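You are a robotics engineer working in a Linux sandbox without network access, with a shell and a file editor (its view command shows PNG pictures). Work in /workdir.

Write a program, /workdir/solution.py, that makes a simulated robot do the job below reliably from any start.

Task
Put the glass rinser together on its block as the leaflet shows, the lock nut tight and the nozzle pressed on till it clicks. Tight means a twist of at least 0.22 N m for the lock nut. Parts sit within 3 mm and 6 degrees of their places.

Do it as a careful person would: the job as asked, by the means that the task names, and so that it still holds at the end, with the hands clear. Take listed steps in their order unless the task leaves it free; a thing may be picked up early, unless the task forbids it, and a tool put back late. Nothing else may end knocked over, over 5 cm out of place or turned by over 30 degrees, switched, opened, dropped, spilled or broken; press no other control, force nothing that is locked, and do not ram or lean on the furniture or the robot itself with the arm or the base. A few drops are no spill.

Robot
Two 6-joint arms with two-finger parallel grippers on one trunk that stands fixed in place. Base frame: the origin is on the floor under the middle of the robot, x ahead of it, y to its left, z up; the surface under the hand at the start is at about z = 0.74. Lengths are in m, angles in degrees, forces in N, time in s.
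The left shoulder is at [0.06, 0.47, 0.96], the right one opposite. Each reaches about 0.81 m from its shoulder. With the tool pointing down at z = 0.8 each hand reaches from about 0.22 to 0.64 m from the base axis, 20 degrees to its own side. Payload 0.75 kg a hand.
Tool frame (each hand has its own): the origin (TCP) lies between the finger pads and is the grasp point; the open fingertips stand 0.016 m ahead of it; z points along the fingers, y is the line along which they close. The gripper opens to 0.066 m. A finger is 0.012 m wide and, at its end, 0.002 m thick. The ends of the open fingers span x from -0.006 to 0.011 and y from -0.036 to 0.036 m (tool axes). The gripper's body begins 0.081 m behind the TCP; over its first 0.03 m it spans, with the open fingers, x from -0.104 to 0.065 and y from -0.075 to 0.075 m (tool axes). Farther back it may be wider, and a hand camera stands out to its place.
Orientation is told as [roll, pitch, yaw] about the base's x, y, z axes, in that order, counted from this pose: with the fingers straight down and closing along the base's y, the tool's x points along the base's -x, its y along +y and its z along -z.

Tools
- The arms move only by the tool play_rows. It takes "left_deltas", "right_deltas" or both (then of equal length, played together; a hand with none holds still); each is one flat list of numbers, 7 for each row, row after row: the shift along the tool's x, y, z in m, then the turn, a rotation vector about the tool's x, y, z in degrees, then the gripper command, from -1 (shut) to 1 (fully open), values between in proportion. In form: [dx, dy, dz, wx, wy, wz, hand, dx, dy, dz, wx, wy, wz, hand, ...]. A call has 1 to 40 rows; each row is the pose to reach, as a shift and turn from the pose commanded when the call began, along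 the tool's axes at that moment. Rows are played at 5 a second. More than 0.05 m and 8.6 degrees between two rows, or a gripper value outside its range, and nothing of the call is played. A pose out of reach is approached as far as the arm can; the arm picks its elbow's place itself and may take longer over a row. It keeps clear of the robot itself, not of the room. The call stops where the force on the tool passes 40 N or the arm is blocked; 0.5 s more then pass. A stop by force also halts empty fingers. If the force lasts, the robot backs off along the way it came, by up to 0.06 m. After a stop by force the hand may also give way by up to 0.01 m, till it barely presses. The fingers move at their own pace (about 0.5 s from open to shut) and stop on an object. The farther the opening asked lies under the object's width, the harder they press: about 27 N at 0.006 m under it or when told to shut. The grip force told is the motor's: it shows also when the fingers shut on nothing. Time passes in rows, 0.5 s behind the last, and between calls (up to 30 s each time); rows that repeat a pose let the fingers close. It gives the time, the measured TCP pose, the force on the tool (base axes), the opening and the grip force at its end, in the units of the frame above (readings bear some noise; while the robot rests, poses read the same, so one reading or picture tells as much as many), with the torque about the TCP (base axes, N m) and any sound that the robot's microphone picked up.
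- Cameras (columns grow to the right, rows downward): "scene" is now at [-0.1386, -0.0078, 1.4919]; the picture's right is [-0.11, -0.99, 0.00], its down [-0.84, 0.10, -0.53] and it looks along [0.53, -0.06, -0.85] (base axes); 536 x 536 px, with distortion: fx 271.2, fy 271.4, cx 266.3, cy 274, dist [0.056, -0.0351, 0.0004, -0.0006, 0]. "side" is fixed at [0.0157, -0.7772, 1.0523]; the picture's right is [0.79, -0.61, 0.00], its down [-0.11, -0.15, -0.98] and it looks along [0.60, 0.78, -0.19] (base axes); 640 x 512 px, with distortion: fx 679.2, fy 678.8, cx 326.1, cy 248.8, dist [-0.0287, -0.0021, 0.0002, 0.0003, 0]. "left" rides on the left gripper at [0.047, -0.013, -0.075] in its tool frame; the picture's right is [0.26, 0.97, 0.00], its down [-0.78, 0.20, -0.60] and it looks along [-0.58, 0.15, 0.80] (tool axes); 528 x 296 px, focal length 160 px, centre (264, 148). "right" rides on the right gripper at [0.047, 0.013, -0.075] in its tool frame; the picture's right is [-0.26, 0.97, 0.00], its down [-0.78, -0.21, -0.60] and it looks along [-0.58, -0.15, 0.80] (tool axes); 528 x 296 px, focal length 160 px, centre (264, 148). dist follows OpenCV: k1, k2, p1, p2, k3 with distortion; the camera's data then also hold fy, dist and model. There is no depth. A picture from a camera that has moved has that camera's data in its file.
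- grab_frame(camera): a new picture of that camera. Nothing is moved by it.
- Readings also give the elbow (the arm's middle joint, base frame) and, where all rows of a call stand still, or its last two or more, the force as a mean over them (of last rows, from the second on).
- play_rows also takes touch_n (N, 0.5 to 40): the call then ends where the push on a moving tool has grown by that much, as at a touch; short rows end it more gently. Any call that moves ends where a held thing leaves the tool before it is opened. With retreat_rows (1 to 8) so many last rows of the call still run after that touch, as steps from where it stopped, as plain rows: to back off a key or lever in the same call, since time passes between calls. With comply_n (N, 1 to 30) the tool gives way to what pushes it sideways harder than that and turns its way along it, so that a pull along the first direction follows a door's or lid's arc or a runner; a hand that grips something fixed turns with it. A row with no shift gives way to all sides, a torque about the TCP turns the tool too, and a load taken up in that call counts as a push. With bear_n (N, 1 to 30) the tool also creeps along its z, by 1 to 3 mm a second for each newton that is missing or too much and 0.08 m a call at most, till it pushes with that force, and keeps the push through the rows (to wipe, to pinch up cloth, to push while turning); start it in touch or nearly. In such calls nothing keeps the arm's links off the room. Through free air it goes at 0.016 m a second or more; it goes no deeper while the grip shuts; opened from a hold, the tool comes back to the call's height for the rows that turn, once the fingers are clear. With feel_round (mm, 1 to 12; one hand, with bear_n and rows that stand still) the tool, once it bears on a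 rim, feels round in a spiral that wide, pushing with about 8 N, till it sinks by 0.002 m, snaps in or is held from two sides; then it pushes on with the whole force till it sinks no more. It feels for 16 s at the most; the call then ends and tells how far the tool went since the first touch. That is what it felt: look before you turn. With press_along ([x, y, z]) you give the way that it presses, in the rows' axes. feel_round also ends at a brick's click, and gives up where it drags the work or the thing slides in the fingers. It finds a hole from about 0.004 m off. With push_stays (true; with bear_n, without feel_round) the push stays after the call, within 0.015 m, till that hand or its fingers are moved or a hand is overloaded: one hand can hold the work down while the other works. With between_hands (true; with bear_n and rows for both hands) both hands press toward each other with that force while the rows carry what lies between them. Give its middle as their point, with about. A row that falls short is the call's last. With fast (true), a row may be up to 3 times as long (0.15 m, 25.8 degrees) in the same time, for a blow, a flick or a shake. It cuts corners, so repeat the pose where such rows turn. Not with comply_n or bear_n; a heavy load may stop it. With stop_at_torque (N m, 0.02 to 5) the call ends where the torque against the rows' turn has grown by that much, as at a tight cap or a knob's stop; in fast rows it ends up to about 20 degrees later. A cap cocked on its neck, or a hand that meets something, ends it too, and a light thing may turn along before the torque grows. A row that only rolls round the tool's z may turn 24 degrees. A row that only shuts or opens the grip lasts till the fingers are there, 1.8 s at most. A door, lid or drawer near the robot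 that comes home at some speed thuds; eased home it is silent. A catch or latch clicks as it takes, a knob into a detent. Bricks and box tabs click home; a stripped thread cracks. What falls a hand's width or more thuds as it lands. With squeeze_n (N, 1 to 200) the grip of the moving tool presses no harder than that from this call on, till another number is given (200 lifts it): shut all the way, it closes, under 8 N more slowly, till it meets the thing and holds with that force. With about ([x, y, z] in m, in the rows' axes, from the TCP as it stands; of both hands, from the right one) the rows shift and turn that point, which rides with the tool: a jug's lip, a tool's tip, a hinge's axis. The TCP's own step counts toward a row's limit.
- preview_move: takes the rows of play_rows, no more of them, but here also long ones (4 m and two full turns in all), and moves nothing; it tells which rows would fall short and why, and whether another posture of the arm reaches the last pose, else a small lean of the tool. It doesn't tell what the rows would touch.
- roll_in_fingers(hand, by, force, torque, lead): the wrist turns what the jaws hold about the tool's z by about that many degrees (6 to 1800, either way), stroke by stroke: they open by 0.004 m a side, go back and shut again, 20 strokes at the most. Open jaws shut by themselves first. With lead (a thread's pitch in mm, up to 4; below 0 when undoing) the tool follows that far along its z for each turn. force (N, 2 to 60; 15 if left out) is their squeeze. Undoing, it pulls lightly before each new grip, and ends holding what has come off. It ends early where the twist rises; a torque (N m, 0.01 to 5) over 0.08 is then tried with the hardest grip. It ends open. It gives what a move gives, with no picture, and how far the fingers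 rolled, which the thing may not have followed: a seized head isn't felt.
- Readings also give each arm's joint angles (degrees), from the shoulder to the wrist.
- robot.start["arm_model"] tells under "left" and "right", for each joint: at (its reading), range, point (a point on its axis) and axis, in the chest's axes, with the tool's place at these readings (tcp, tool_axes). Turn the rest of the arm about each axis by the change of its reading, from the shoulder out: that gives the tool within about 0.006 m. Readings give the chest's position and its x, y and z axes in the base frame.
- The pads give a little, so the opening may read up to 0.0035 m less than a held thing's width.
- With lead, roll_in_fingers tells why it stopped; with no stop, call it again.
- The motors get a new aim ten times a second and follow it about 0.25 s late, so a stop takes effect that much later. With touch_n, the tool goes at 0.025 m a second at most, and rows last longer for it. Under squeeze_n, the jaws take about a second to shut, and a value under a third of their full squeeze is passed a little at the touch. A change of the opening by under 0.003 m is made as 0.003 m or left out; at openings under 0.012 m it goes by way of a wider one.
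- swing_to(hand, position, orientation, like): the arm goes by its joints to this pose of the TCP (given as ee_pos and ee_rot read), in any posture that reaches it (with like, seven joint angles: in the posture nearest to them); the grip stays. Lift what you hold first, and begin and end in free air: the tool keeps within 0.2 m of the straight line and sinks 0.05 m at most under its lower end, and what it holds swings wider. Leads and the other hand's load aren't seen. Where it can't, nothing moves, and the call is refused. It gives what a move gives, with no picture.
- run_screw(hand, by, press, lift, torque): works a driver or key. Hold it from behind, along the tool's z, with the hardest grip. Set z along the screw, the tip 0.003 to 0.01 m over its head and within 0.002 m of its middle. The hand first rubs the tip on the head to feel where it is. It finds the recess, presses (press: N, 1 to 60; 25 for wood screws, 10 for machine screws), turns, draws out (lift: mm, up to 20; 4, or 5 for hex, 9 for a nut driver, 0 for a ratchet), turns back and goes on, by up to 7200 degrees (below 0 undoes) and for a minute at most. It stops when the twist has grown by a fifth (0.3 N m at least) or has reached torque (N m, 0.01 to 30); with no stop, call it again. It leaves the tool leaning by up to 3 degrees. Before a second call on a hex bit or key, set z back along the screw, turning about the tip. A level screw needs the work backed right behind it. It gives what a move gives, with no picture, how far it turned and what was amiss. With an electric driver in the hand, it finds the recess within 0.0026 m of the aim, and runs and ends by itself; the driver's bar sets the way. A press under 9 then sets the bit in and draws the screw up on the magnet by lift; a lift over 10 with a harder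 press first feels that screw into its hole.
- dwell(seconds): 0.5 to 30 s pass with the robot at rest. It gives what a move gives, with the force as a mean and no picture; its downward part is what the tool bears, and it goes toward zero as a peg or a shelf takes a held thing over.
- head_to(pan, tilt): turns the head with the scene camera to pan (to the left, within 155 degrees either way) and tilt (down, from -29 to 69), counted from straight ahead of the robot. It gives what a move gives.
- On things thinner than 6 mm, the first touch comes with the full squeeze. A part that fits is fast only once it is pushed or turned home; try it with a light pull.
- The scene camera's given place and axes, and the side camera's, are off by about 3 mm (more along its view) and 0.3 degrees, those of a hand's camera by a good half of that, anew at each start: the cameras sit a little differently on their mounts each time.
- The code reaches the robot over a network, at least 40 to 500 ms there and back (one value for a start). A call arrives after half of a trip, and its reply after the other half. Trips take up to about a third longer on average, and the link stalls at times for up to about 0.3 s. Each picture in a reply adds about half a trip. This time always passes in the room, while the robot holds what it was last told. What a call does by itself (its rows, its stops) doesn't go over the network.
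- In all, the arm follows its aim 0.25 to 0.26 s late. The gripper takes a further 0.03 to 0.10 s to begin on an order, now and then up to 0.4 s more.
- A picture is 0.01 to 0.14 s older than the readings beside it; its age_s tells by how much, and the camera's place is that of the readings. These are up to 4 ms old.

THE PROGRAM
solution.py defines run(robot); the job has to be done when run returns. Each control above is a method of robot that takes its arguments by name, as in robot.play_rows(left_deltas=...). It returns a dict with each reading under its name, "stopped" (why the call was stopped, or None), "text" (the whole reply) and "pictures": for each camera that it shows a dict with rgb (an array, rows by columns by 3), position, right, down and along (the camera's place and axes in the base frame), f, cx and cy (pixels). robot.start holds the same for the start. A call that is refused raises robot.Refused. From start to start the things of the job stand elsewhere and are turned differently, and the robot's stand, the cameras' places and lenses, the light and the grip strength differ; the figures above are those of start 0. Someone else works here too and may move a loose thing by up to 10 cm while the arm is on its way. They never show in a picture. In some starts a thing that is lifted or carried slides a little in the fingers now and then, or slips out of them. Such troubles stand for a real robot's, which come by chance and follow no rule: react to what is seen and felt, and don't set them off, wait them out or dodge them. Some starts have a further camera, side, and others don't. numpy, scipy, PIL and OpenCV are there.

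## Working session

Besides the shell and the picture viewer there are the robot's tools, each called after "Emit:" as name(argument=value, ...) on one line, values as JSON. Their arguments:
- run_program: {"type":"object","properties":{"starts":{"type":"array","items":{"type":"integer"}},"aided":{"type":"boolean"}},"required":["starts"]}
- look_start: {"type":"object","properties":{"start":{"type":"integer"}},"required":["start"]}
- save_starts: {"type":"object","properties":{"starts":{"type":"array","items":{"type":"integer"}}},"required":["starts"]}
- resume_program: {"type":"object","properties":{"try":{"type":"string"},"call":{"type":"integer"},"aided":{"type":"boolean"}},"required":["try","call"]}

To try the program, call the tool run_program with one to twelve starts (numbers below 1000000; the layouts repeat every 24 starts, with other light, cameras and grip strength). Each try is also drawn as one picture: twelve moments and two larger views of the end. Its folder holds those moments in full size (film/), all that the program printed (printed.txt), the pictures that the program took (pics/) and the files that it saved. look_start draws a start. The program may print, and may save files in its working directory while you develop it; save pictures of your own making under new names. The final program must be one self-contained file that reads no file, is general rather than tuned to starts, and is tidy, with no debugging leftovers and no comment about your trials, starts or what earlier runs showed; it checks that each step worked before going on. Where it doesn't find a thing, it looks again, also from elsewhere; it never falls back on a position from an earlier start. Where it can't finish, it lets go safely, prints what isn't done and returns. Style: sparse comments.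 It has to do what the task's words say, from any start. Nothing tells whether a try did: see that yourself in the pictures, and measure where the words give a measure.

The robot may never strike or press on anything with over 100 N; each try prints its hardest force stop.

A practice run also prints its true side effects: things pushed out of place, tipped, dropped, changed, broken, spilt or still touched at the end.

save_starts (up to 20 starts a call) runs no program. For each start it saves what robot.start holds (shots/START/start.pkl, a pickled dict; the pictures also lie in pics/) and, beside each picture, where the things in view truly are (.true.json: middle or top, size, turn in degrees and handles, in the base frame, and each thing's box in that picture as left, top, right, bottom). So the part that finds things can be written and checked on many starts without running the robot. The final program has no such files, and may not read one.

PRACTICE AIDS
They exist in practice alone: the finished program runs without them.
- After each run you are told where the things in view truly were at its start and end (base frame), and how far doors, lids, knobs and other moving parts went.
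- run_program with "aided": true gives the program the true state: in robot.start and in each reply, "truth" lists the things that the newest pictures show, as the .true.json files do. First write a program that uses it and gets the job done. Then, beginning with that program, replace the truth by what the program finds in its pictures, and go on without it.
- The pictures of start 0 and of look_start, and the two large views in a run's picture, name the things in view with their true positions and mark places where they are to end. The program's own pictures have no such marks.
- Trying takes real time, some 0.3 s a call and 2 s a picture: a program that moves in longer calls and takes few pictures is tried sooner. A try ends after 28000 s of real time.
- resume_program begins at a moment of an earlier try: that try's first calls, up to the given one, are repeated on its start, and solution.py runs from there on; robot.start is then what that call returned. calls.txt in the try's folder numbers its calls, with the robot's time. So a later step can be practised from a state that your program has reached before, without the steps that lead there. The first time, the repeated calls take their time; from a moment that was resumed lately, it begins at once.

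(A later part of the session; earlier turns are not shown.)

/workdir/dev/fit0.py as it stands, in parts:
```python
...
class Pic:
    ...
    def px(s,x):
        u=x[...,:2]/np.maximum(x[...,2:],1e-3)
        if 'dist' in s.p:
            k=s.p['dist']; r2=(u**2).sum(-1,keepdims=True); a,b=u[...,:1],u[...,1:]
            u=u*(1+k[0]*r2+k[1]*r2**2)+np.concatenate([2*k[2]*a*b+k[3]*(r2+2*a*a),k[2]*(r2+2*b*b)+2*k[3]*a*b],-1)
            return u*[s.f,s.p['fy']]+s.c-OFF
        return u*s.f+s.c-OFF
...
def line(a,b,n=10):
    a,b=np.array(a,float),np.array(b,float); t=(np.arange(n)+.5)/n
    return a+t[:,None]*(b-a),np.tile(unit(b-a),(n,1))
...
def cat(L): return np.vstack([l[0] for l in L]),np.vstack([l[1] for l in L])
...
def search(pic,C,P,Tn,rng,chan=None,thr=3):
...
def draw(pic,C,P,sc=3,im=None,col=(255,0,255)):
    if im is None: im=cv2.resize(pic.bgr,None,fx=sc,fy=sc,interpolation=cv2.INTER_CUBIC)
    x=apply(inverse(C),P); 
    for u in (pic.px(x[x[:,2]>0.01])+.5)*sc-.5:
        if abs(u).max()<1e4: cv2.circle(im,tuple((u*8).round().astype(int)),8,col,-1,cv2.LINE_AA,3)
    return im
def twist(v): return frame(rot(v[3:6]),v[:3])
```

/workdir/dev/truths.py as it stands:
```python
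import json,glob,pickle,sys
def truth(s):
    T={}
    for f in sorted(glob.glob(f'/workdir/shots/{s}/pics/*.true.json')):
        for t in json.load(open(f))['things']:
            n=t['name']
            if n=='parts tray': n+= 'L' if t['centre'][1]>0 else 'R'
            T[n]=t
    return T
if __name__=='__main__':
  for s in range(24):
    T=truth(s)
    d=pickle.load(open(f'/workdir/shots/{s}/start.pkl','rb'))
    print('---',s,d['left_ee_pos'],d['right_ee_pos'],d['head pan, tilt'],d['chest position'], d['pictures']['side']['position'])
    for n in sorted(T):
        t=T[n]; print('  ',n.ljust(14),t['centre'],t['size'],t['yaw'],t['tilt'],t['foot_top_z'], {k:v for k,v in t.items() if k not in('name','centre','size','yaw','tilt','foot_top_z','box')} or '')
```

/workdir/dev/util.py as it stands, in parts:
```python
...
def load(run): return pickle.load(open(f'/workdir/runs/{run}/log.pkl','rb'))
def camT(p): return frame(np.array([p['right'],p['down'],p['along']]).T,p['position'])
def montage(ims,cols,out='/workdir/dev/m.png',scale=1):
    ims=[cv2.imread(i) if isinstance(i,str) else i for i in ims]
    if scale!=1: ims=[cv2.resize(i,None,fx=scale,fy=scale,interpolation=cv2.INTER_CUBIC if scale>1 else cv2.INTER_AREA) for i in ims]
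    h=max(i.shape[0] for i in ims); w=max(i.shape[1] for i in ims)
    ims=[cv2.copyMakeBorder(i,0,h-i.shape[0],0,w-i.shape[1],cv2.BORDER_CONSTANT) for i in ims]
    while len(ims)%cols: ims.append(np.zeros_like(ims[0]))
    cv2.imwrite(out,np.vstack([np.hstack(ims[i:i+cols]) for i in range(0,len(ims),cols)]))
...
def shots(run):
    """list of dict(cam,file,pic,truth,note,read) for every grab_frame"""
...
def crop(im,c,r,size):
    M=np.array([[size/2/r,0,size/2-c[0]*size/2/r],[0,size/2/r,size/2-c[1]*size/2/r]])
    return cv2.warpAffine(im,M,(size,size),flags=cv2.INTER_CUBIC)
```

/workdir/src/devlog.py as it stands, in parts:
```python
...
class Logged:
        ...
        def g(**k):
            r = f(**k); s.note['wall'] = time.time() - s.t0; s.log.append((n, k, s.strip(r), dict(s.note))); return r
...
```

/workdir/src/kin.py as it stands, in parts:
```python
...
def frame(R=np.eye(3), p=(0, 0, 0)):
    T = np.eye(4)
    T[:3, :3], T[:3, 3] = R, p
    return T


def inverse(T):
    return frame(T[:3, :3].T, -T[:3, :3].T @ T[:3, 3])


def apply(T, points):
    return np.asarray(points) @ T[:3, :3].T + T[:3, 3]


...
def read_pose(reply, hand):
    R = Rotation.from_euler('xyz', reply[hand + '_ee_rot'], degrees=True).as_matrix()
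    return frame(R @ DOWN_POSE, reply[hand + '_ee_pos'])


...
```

View /workdir/dev/m.png

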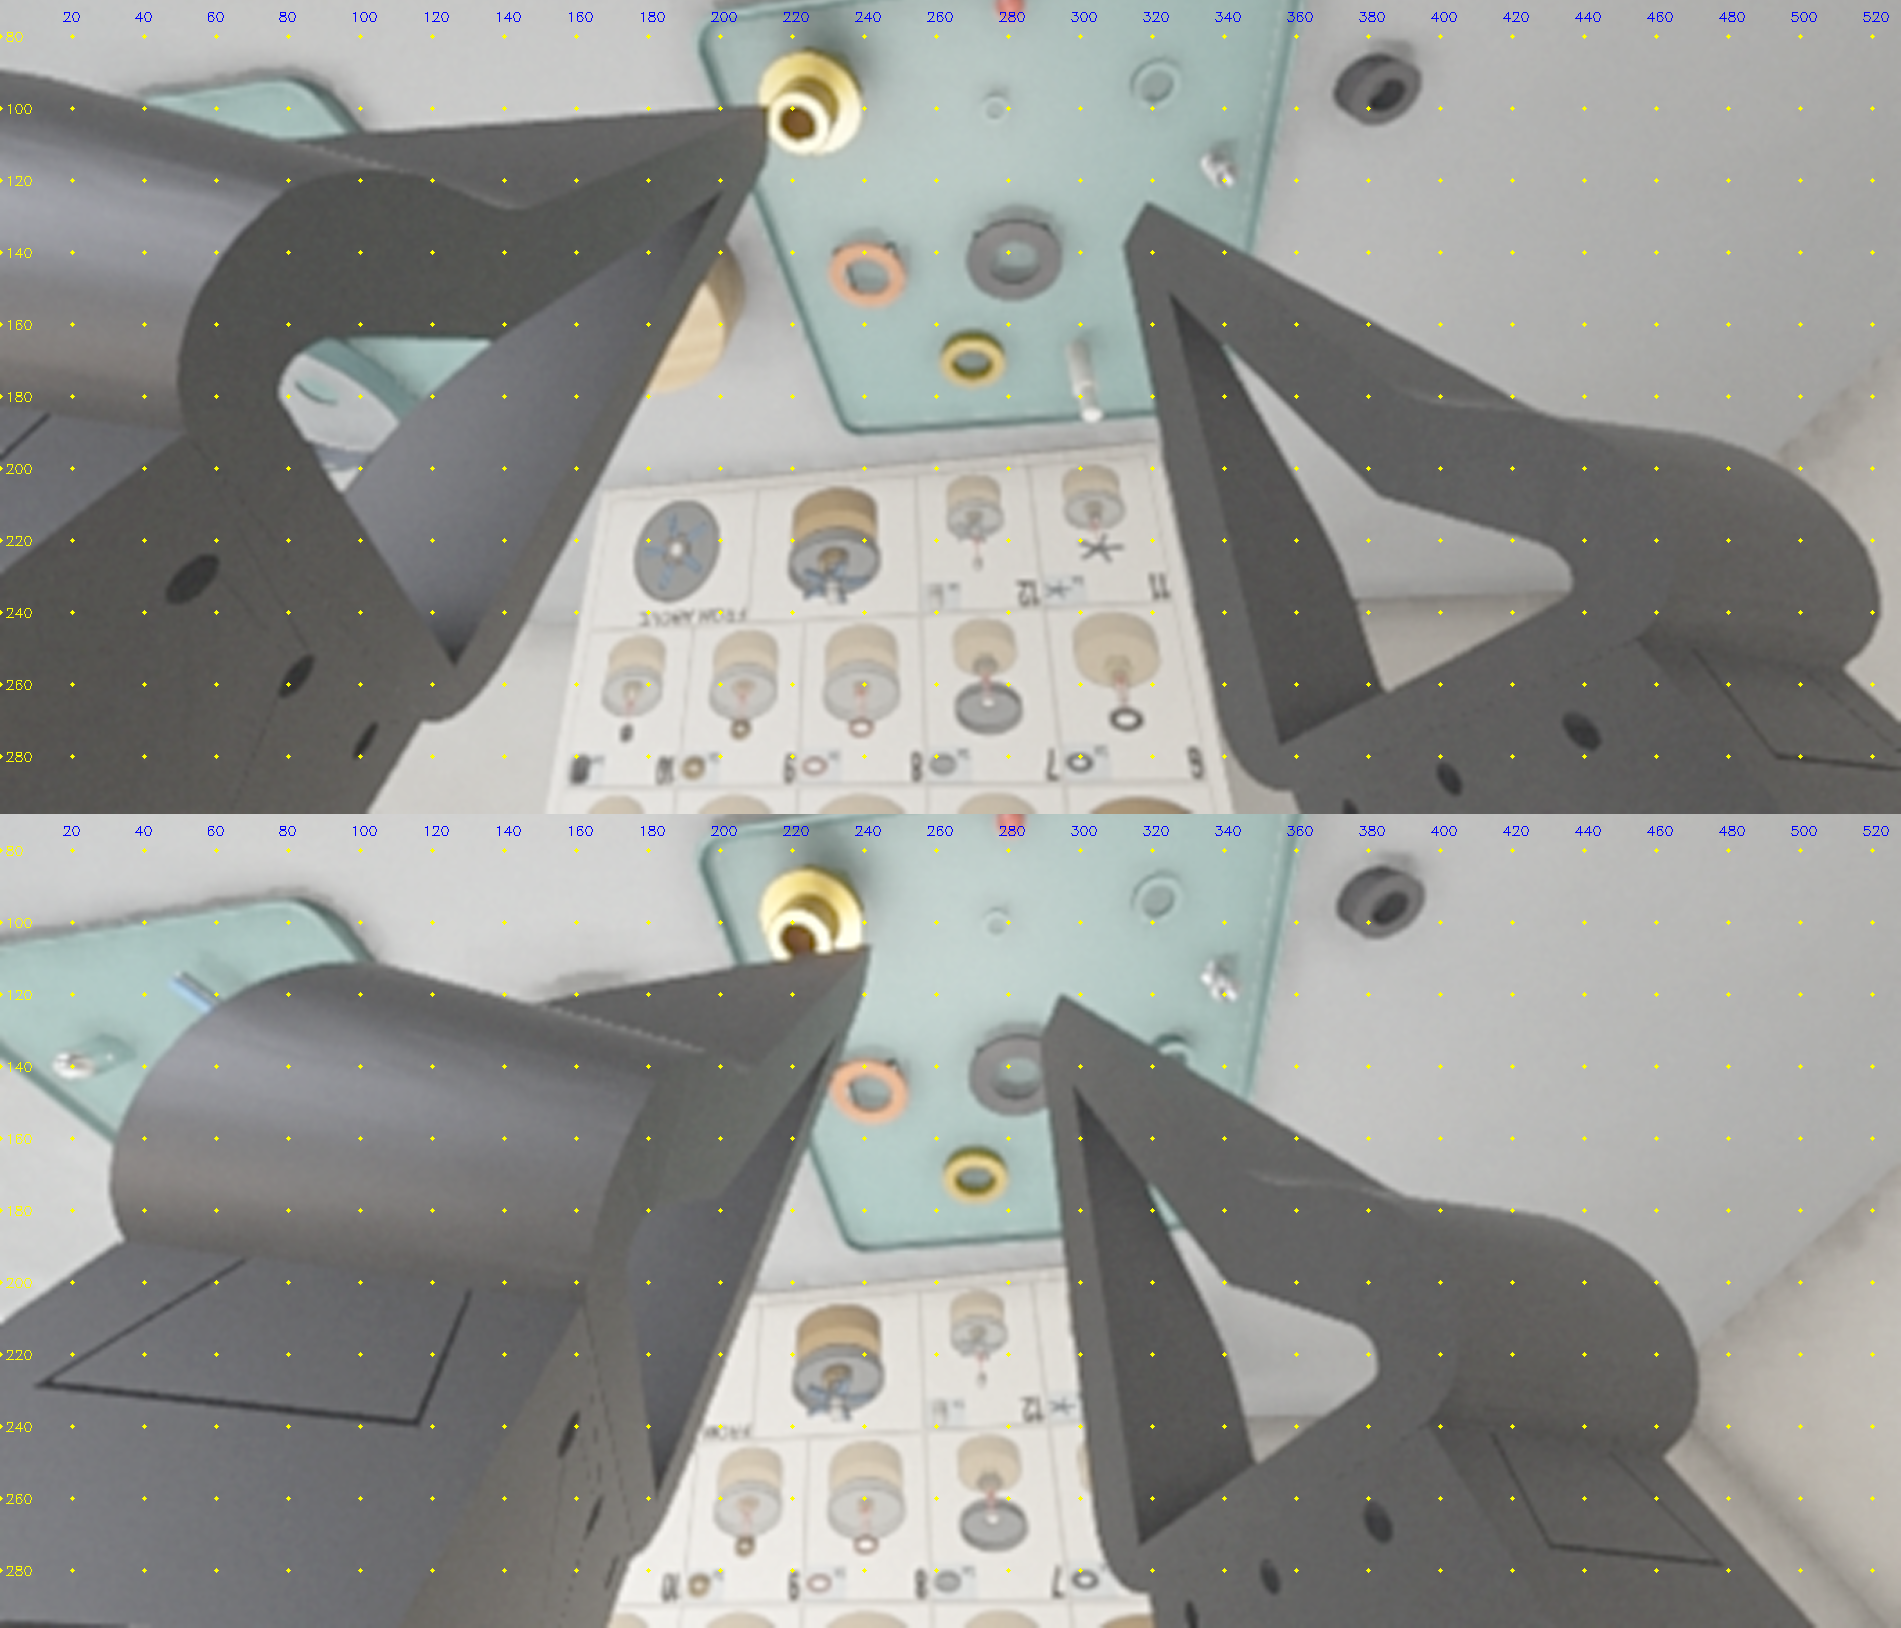

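```bash
cd /workdir/dev; cat > a7.py <<'E'
from fit0 import *
for run in ('005_start0','005_start4'):
  for h in ('left','right'):
    Ms=np.array([inverse(read_pose(s['read'],h))@camT(s['pic']) for s in shots(run) if s['cam']==h])
    print(run,h,np.median(Ms,0)[:3].ravel(),Ms.std(0)[:3,3])
M=np.array([[0.25585, -0.77588, -0.57669, 0.04706], [0.96672, 0.20539, 0.15255, -0.01246], [9e-05, -0.59651, 0.80261, -0.07504], [0.0, 0.0, 0.0, 1.0]])
V={'tip+':[(213.5,99),(242,106),(319,126),(295,120)],'tip-':[(212.8,113),(239,119),(312.3,137.5),(289.3,132)],'end':[(136,255),(184,262),(340,268),(305,268)],
'end2':[(120,270),(176,275),(356,289),(317,286)],'kn_in':[(53,191),(163,204),(455,246),(397,239)],'kn_out':[None,(35,188),(512,255),(462,248)],'apex':[(201,122),(233,129),(325,150),(298,144)],
'win':[(126.5,254.5),(181.5,262),(355.5,276.5),(316.5,273)],'kink':[(145,128),(208,140),None,None]}
for k,v in V.items():
    def f(X):
        o=[]
        for u,(sg,w) in zip(v,((-1,.066),(-1,.033),(1,.066),(1,.033))):
            if u: x=apply(inverse(M),[X[0],sg*(X[1]+w/2),X[2]]); o+=list(x[:2]/x[2]*160+[264,148]-u)
        return o
    r=least_squares(f,[0,0,0.]); print(k,(r.x*1000).round(1),r.fun.round(1))
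E
python3 a7.py
```

```text
005_start0 left [ 0.2568 -0.776  -0.576   0.0466  0.9665  0.2068  0.1524 -0.0123  0.001  -0.5958  0.8032 -0.0751] [0.0002 0.0003 0.0001]
005_start0 right [-0.2555 -0.7768 -0.5757  0.0466  0.9668 -0.2053 -0.152   0.0124 -0.0003 -0.5954  0.8035 -0.0755] [0.0002 0.0002 0.0002]
005_start4 left [ 0.2568 -0.7745 -0.5779  0.0467  0.9664  0.2059  0.153  -0.013   0.0006 -0.5978  0.8016 -0.0751] [0.0003 0.0003 0.0001]
005_start4 right [-0.2552 -0.7755 -0.5775  0.0472  0.9669 -0.2039 -0.1534  0.012   0.0013 -0.5975  0.8019 -0.0754] [0.0002 0.0001 0.0001]
tip+ [10.3 -1.1 10.7] [-1.3  0.1  0.2  0.5  0.4 -0.4 -1.2 -0.7]
tip- [ 1.  -0.9 12.3] [-1.4  0.2  0.3  0.7  0.2 -0.6 -0.9 -0.8]
end [-24.9   6.8 -52.2] [-0.8 -1.8  0.6 -4.  -0.2  4.9 -1.4  1.4]
end2 [-17.6   6.1 -59. ] [-3.  -0.3  1.2 -0.4 -0.   0.  -2.8 -0.3]
kn_in [ 20.1   5.8 -59.4] [-4.4 -2.1  2.   1.4 -0.8  0.5 -4.8 -1.3]
kn_out [ 20.   24.1 -59.5] [-0.3 -0.3  1.3  0.4 -1.9 -0.2]
apex [ 4.3  0.4 -5.3] [-1.5 -0.3  0.5  0.4  0.  -0.1 -1.2 -0.4]
win [-14.8   5.6 -56.1] [-2.7  0.5  1.1 -1.5 -0.1  0.3 -2.4 -0.1]
kink [ 18.4   4.9 -37.3] [ 0.1 -0.5 -0.1  0.6]
```

```bash
cd /workdir/dev; cat > a8.py <<'E'
from fit0 import *
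from scipy.sparse import lil_matrix
from scipy.optimize import minimize
def fingers(p,w,eye):
    p=p*1e-3; L=[]
    for sg in (-1,1):
        Y=lambda v:[v[0],sg*(v[1]+w/2),v[2]]
        a=[p[0],p[1],0.010]; b=[p[2],p[3],-0.030]   # outer +x edge
        c=[p[4],p[5],0.011]; d=[p[6],p[7],-0.018]; e=[p[8],p[9],-0.047]   # inner -x edge
        L+=[line(Y(a),Y(b),14),line(Y(c),Y(d),10),line(Y(d),Y(e),10),line(Y([.0085,p[10],p[11]]),Y([.0025,p[10],p[12]]),4)]
        L+=[line(Y([p[13],.012,p[14]]),Y([p[15],.021,p[16]]),6)]
    return cat(L)
p=np.array([10.5,1,17,14,0.6,-1,-11,3,-23,6,-0.5,11,12,21,-43,21,-43.])
obs=[]
for st in range(24):
    d=pickle.load(open(f'/workdir/shots/{st}/start.pkl','rb'))
    for h in ('left','right'):
        am=d['arm_model'][h]; T=frame(np.array(am['tool_axes']).T,np.array(am['tcp'])+[0,0,.96]); M=inverse(T)@camT(d['pictures'][h])
        M[:3,:3]=Rotation.from_matrix(M[:3,:3]).as_matrix()
        pics=[(Pic(f'/workdir/shots/{st}/pics/000_{h}.png',d['pictures'][h]),d[h+'_grip_width'])]
        if st in (0,1,2,4): pics+=[(Pic(s['file'],s['pic']),s['read'][h+'_grip_width']) for s in [s for s in shots(f'005_start{st}') if s['cam']==h][:4]]
        obs.append([st,h,M,pics,np.zeros(6)])
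def res(p,o,v,m): return np.concatenate([(((pic.px(apply(inverse(o[2]@twist(v)),fingers(p,w,0)[0]))-q)*n).sum(1))*ok for (pic,w),(q,n,ok) in zip(o[3],m)])
SG=np.array([.001,.001,.0015,.002,.002,.002])
for rng in (14,10,7,5,3,2,2):
    ms=[[search(pic,o[2]@twist(o[4]),*fingers(p,w,0),rng,thr=8) for pic,w in o[3]] for o in obs]
    for it in range(4):
        N=len(p)+6*len(obs); H=np.eye(N)*1e-2; g=np.zeros(N); allr=[]
        for i,(o,m) in enumerate(zip(obs,ms)):
            r=res(p,o,o[4],m); allr.append(r[r!=0])
            J=np.array([(res(p+e*.01,o,o[4],m)-r)/.01 for e in np.eye(len(p))]+[(res(p,o,o[4]+e*SG*.01,m)-r)/.01 for e in np.eye(6)]).T
            w=1/(1+(r/(rng/6))**2)/.4**2; ix=np.r_[np.arange(len(p)),len(p)+6*i+np.arange(6)]
            H[np.ix_(ix,ix)]+=J.T@(J*w[:,None]); g[ix]+=J.T@(w*r); H[ix[-6:],ix[-6:]]+=1; g[ix[-6:]]+=o[4]/SG
        d=-np.linalg.solve(H,g); p+=d[:len(p)]
        for i,o in enumerate(obs): o[4]=o[4]+d[len(p)+6*i:][:6]*SG
    print(rng,p.round(2),np.median(abs(np.concatenate(allr))))
print(np.sqrt(np.diag(np.linalg.inv(H)))[:len(p)+12].round(2))
V=np.array([o[4] for o in obs])*np.r_[[1000]*3,[57.3]*3]; print(V[:10].round(2)); print(V.mean(0),V.std(0))
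for h in ('left','right'): print(np.mean([o[2] for o in obs if o[1]==h],0).round(5).tolist(),np.std([o[2] for o in obs if o[1]==h],0)[:3,3], np.std([o[2]@twist(o[4]) for o in obs if o[1]==h],0)[:3,3])
montage([draw(o[3][k][0],o[2]@twist(o[4]),fingers(p,o[3][k][1],0)[0],1.8) for o,k in ((obs[8],0),(obs[8],3),(obs[1],4),(obs[21],0))],2)
pickle.dump({(o[0],o[1]):o[2]@twist(o[4]) for o in obs},open('mounts.pkl','wb'))
E
time python3 a8.py
```

```text
14 [   9.55    3.14   17.16   20.9    -1.88    0.05  -13.44    3.45  -24.76    6.71   -0.57   12.87   12.99  178.03 -257.36  178.   -257.32] 0.2388327402443599
10 [   9.12    5.18   17.24   22.49   -4.02    0.73  -14.54    3.68  -24.84    6.47    0.21   16.85   16.81  178.03 -257.36  178.   -257.32] 0.08183574293847062
7 [   9.13    5.17   17.22   22.58   -3.96    0.73  -14.44    3.64  -24.79    6.46    0.21   16.67   16.79  178.03 -257.36  178.   -257.32] 0.0790928446193636
5 [   9.13    5.15   17.23   22.55   -3.9     0.7   -14.41    3.63  -24.77    6.45    0.21   16.6    16.77  178.03 -257.36  178.   -257.32] 0.07647872567870787
3 [   9.12    5.15   17.23   22.5    -3.86    0.69  -14.36    3.6   -24.72    6.43    0.2    16.55   16.75  178.03 -257.36  178.   -257.32] 0.07360483160477214
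2 [   9.12    5.14   17.24   22.48   -3.84    0.68  -14.32    3.58  -24.67    6.4     0.19   16.53   16.73  178.03 -257.36  178.   -257.32] 0.07287947228501837
2 [   9.12    5.14   17.24   22.48   -3.84    0.68  -14.32    3.58  -24.68    6.4     0.19   16.53   16.73  178.03 -257.36  178.   -257.32] 0.07195751355924526
[ 0.17  0.17  0.17  0.15  0.22  0.04  0.21  0.03  0.22  0.04  0.03  0.22  0.22 10.   10.   10.   10.    0.1   0.16  0.15  0.52  0.49  0.22  0.11  0.17  0.15  0.55  0.54  0.24]
[[ 1.01  1.13  1.05 -0.06  0.09  0.11]
 [ 0.73  0.19 -3.31 -0.   -0.08  0.14]
 [ 1.56  2.02 -2.07  0.08  0.11 -0.05]
 [ 0.38 -0.75  0.65  0.05 -0.13 -0.01]
 [-1.3   0.4  -0.62 -0.05  0.06  0.01]
 [-0.26  2.05 -1.5  -0.15 -0.05  0.14]
 [-0.36 -0.07 -4.07 -0.01  0.07 -0.05]
 [ 1.75  0.14  1.49 -0.04  0.04 -0.15]
 [-0.59 -0.33 -0.17  0.06  0.15 -0.06]
 [ 0.14 -1.46  3.89 -0.   -0.13 -0.07]]
[ 0.1335 -0.0017 -0.0046 -0.0037  0.0055  0.0117] [1.0376 1.222  2.0078 0.0579 0.0697 0.1014]
[[0.25583, -0.77594, -0.5766, 0.04708], [0.96672, 0.20534, 0.1526, -0.01244], [-1e-05, -0.59646, 0.80264, -0.07504], [0.0, 0.0, 0.0, 1.0]] [0.0004 0.0004 0.0001] [0.0013 0.0013 0.0017]
[[-0.25611, -0.77584, -0.57661, 0.0471], [0.96665, -0.20548, -0.15286, 0.01263], [0.00011, -0.59653, 0.80259, -0.07538], [0.0, 0.0, 0.0, 1.0]] [0.0004 0.0004 0.0001] [0.0011 0.0007 0.0017]
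real	0m12.175s
user	0m11.987s
sys	0m0.357s
```

View /workdir/dev/m.png

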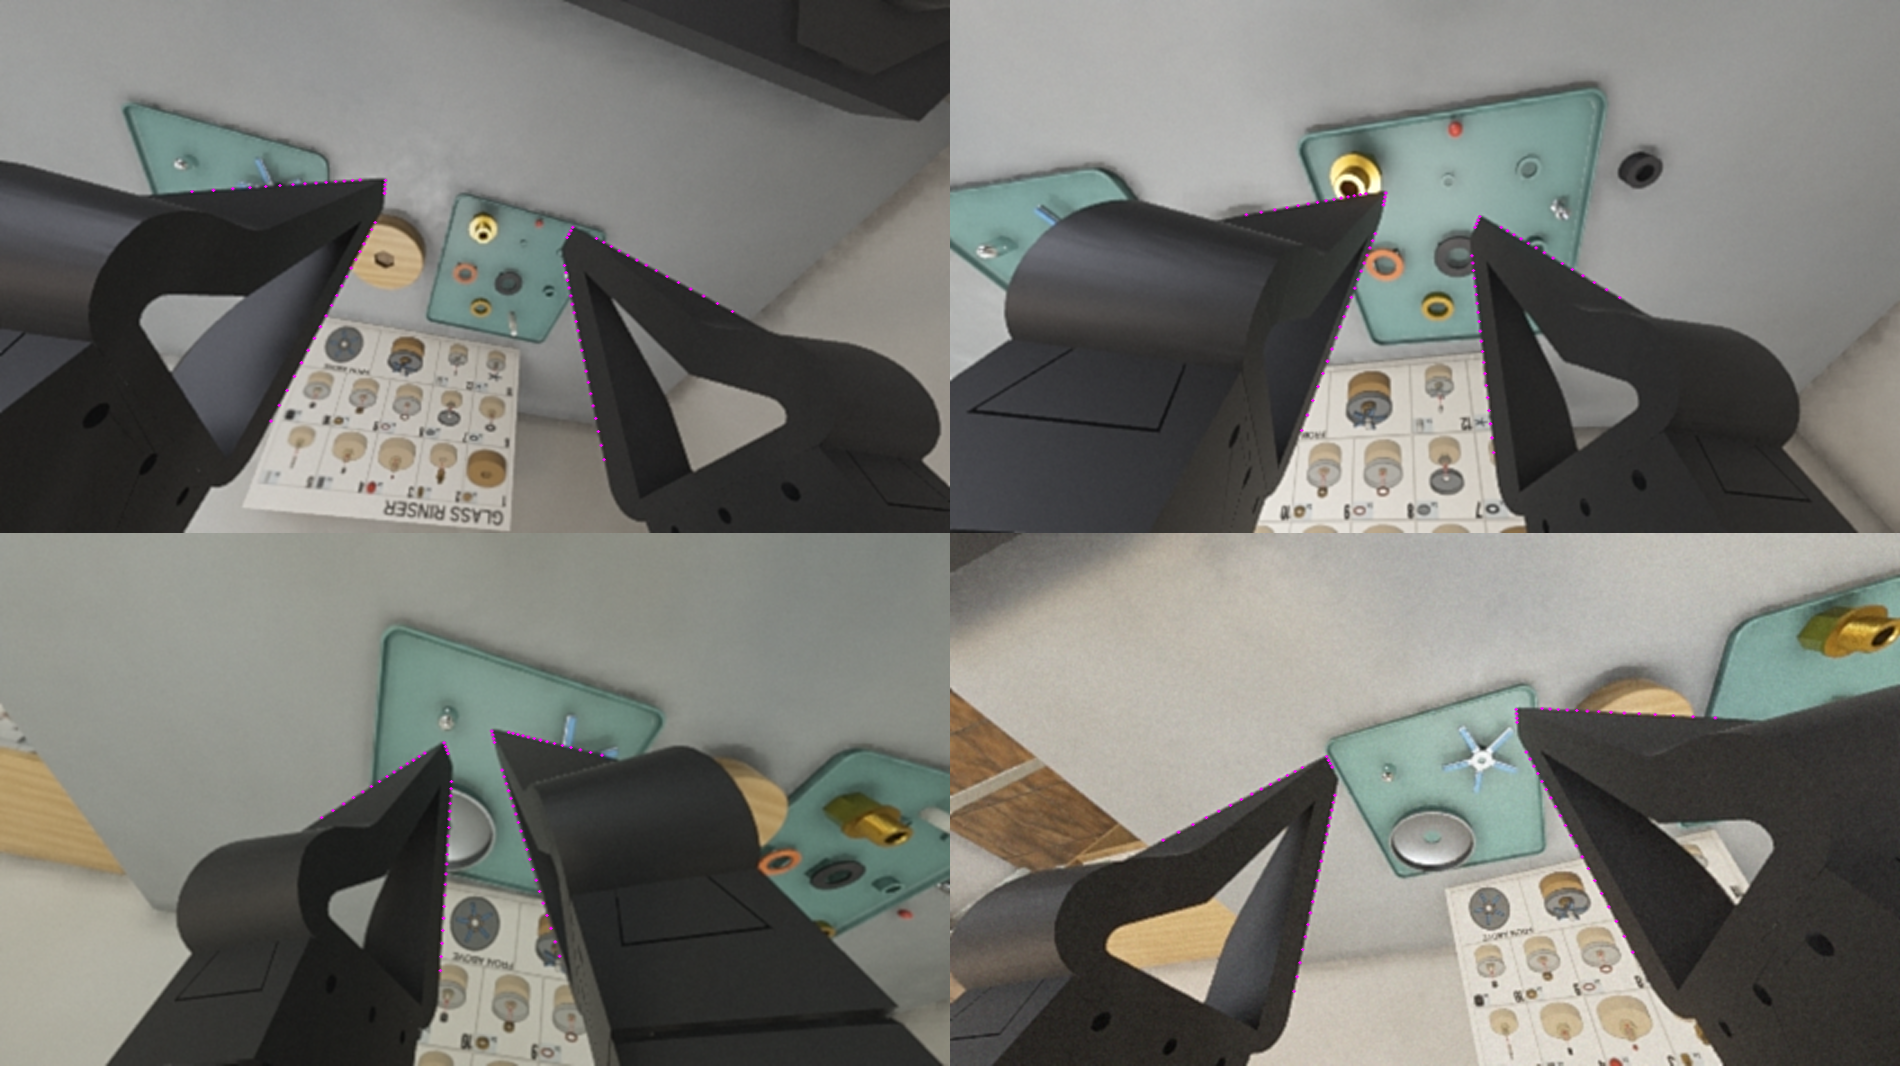

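```bash
cd /workdir/dev; python3 - <<'E'
from fit0 import *
from truths import truth
tp=pickle.load(open('tp.pkl','rb'))
ims=[]
def ortho(pic,C,c,z,half=.15,res=.00035):
    g=np.arange(-half,half,res); X=np.stack(np.broadcast_arrays(c[0]-g[:,None],c[1]-g[None,:],z),-1)
    im=cv2.remap(pic.bgr,pic.px(apply(inverse(C),X)).astype(np.float32),None,cv2.INTER_CUBIC)
    for k in np.arange(-140,141,20):
        u=int((half-k/1000)/res); cv2.putText(im,str(k),(u-12,10),0,.35,(0,255,255)); cv2.putText(im,str(k),(0,u+4),0,.35,(0,255,255))
        for l in np.arange(-140,141,20): cv2.circle(im,(u,int((half-l/1000)/res)),1,(0,255,255),-1)
    return im
for st,h,k in ((1,'left',8),(1,'left',3)):
    s=[s for s in shots(f'005_start{st}') if s['cam']==h and s['read'][h+'_grip_width']>.06][k]; o=[o for o in tp if o[:2]==(st,h)][k]
    ims.append(ortho(Pic(s['file'],s['pic']),o[7],truth(st)['parts trayL']['centre'],.748))
ims.append(crop(cv2.imread('../shots/7/pics/000_side.png'),(340,440),80,857))
ims.append(crop(cv2.imread('../shots/7/pics/000_side.png'),(280,290),70,857))
montage(ims,2)
E
```

```text
(no output)
```

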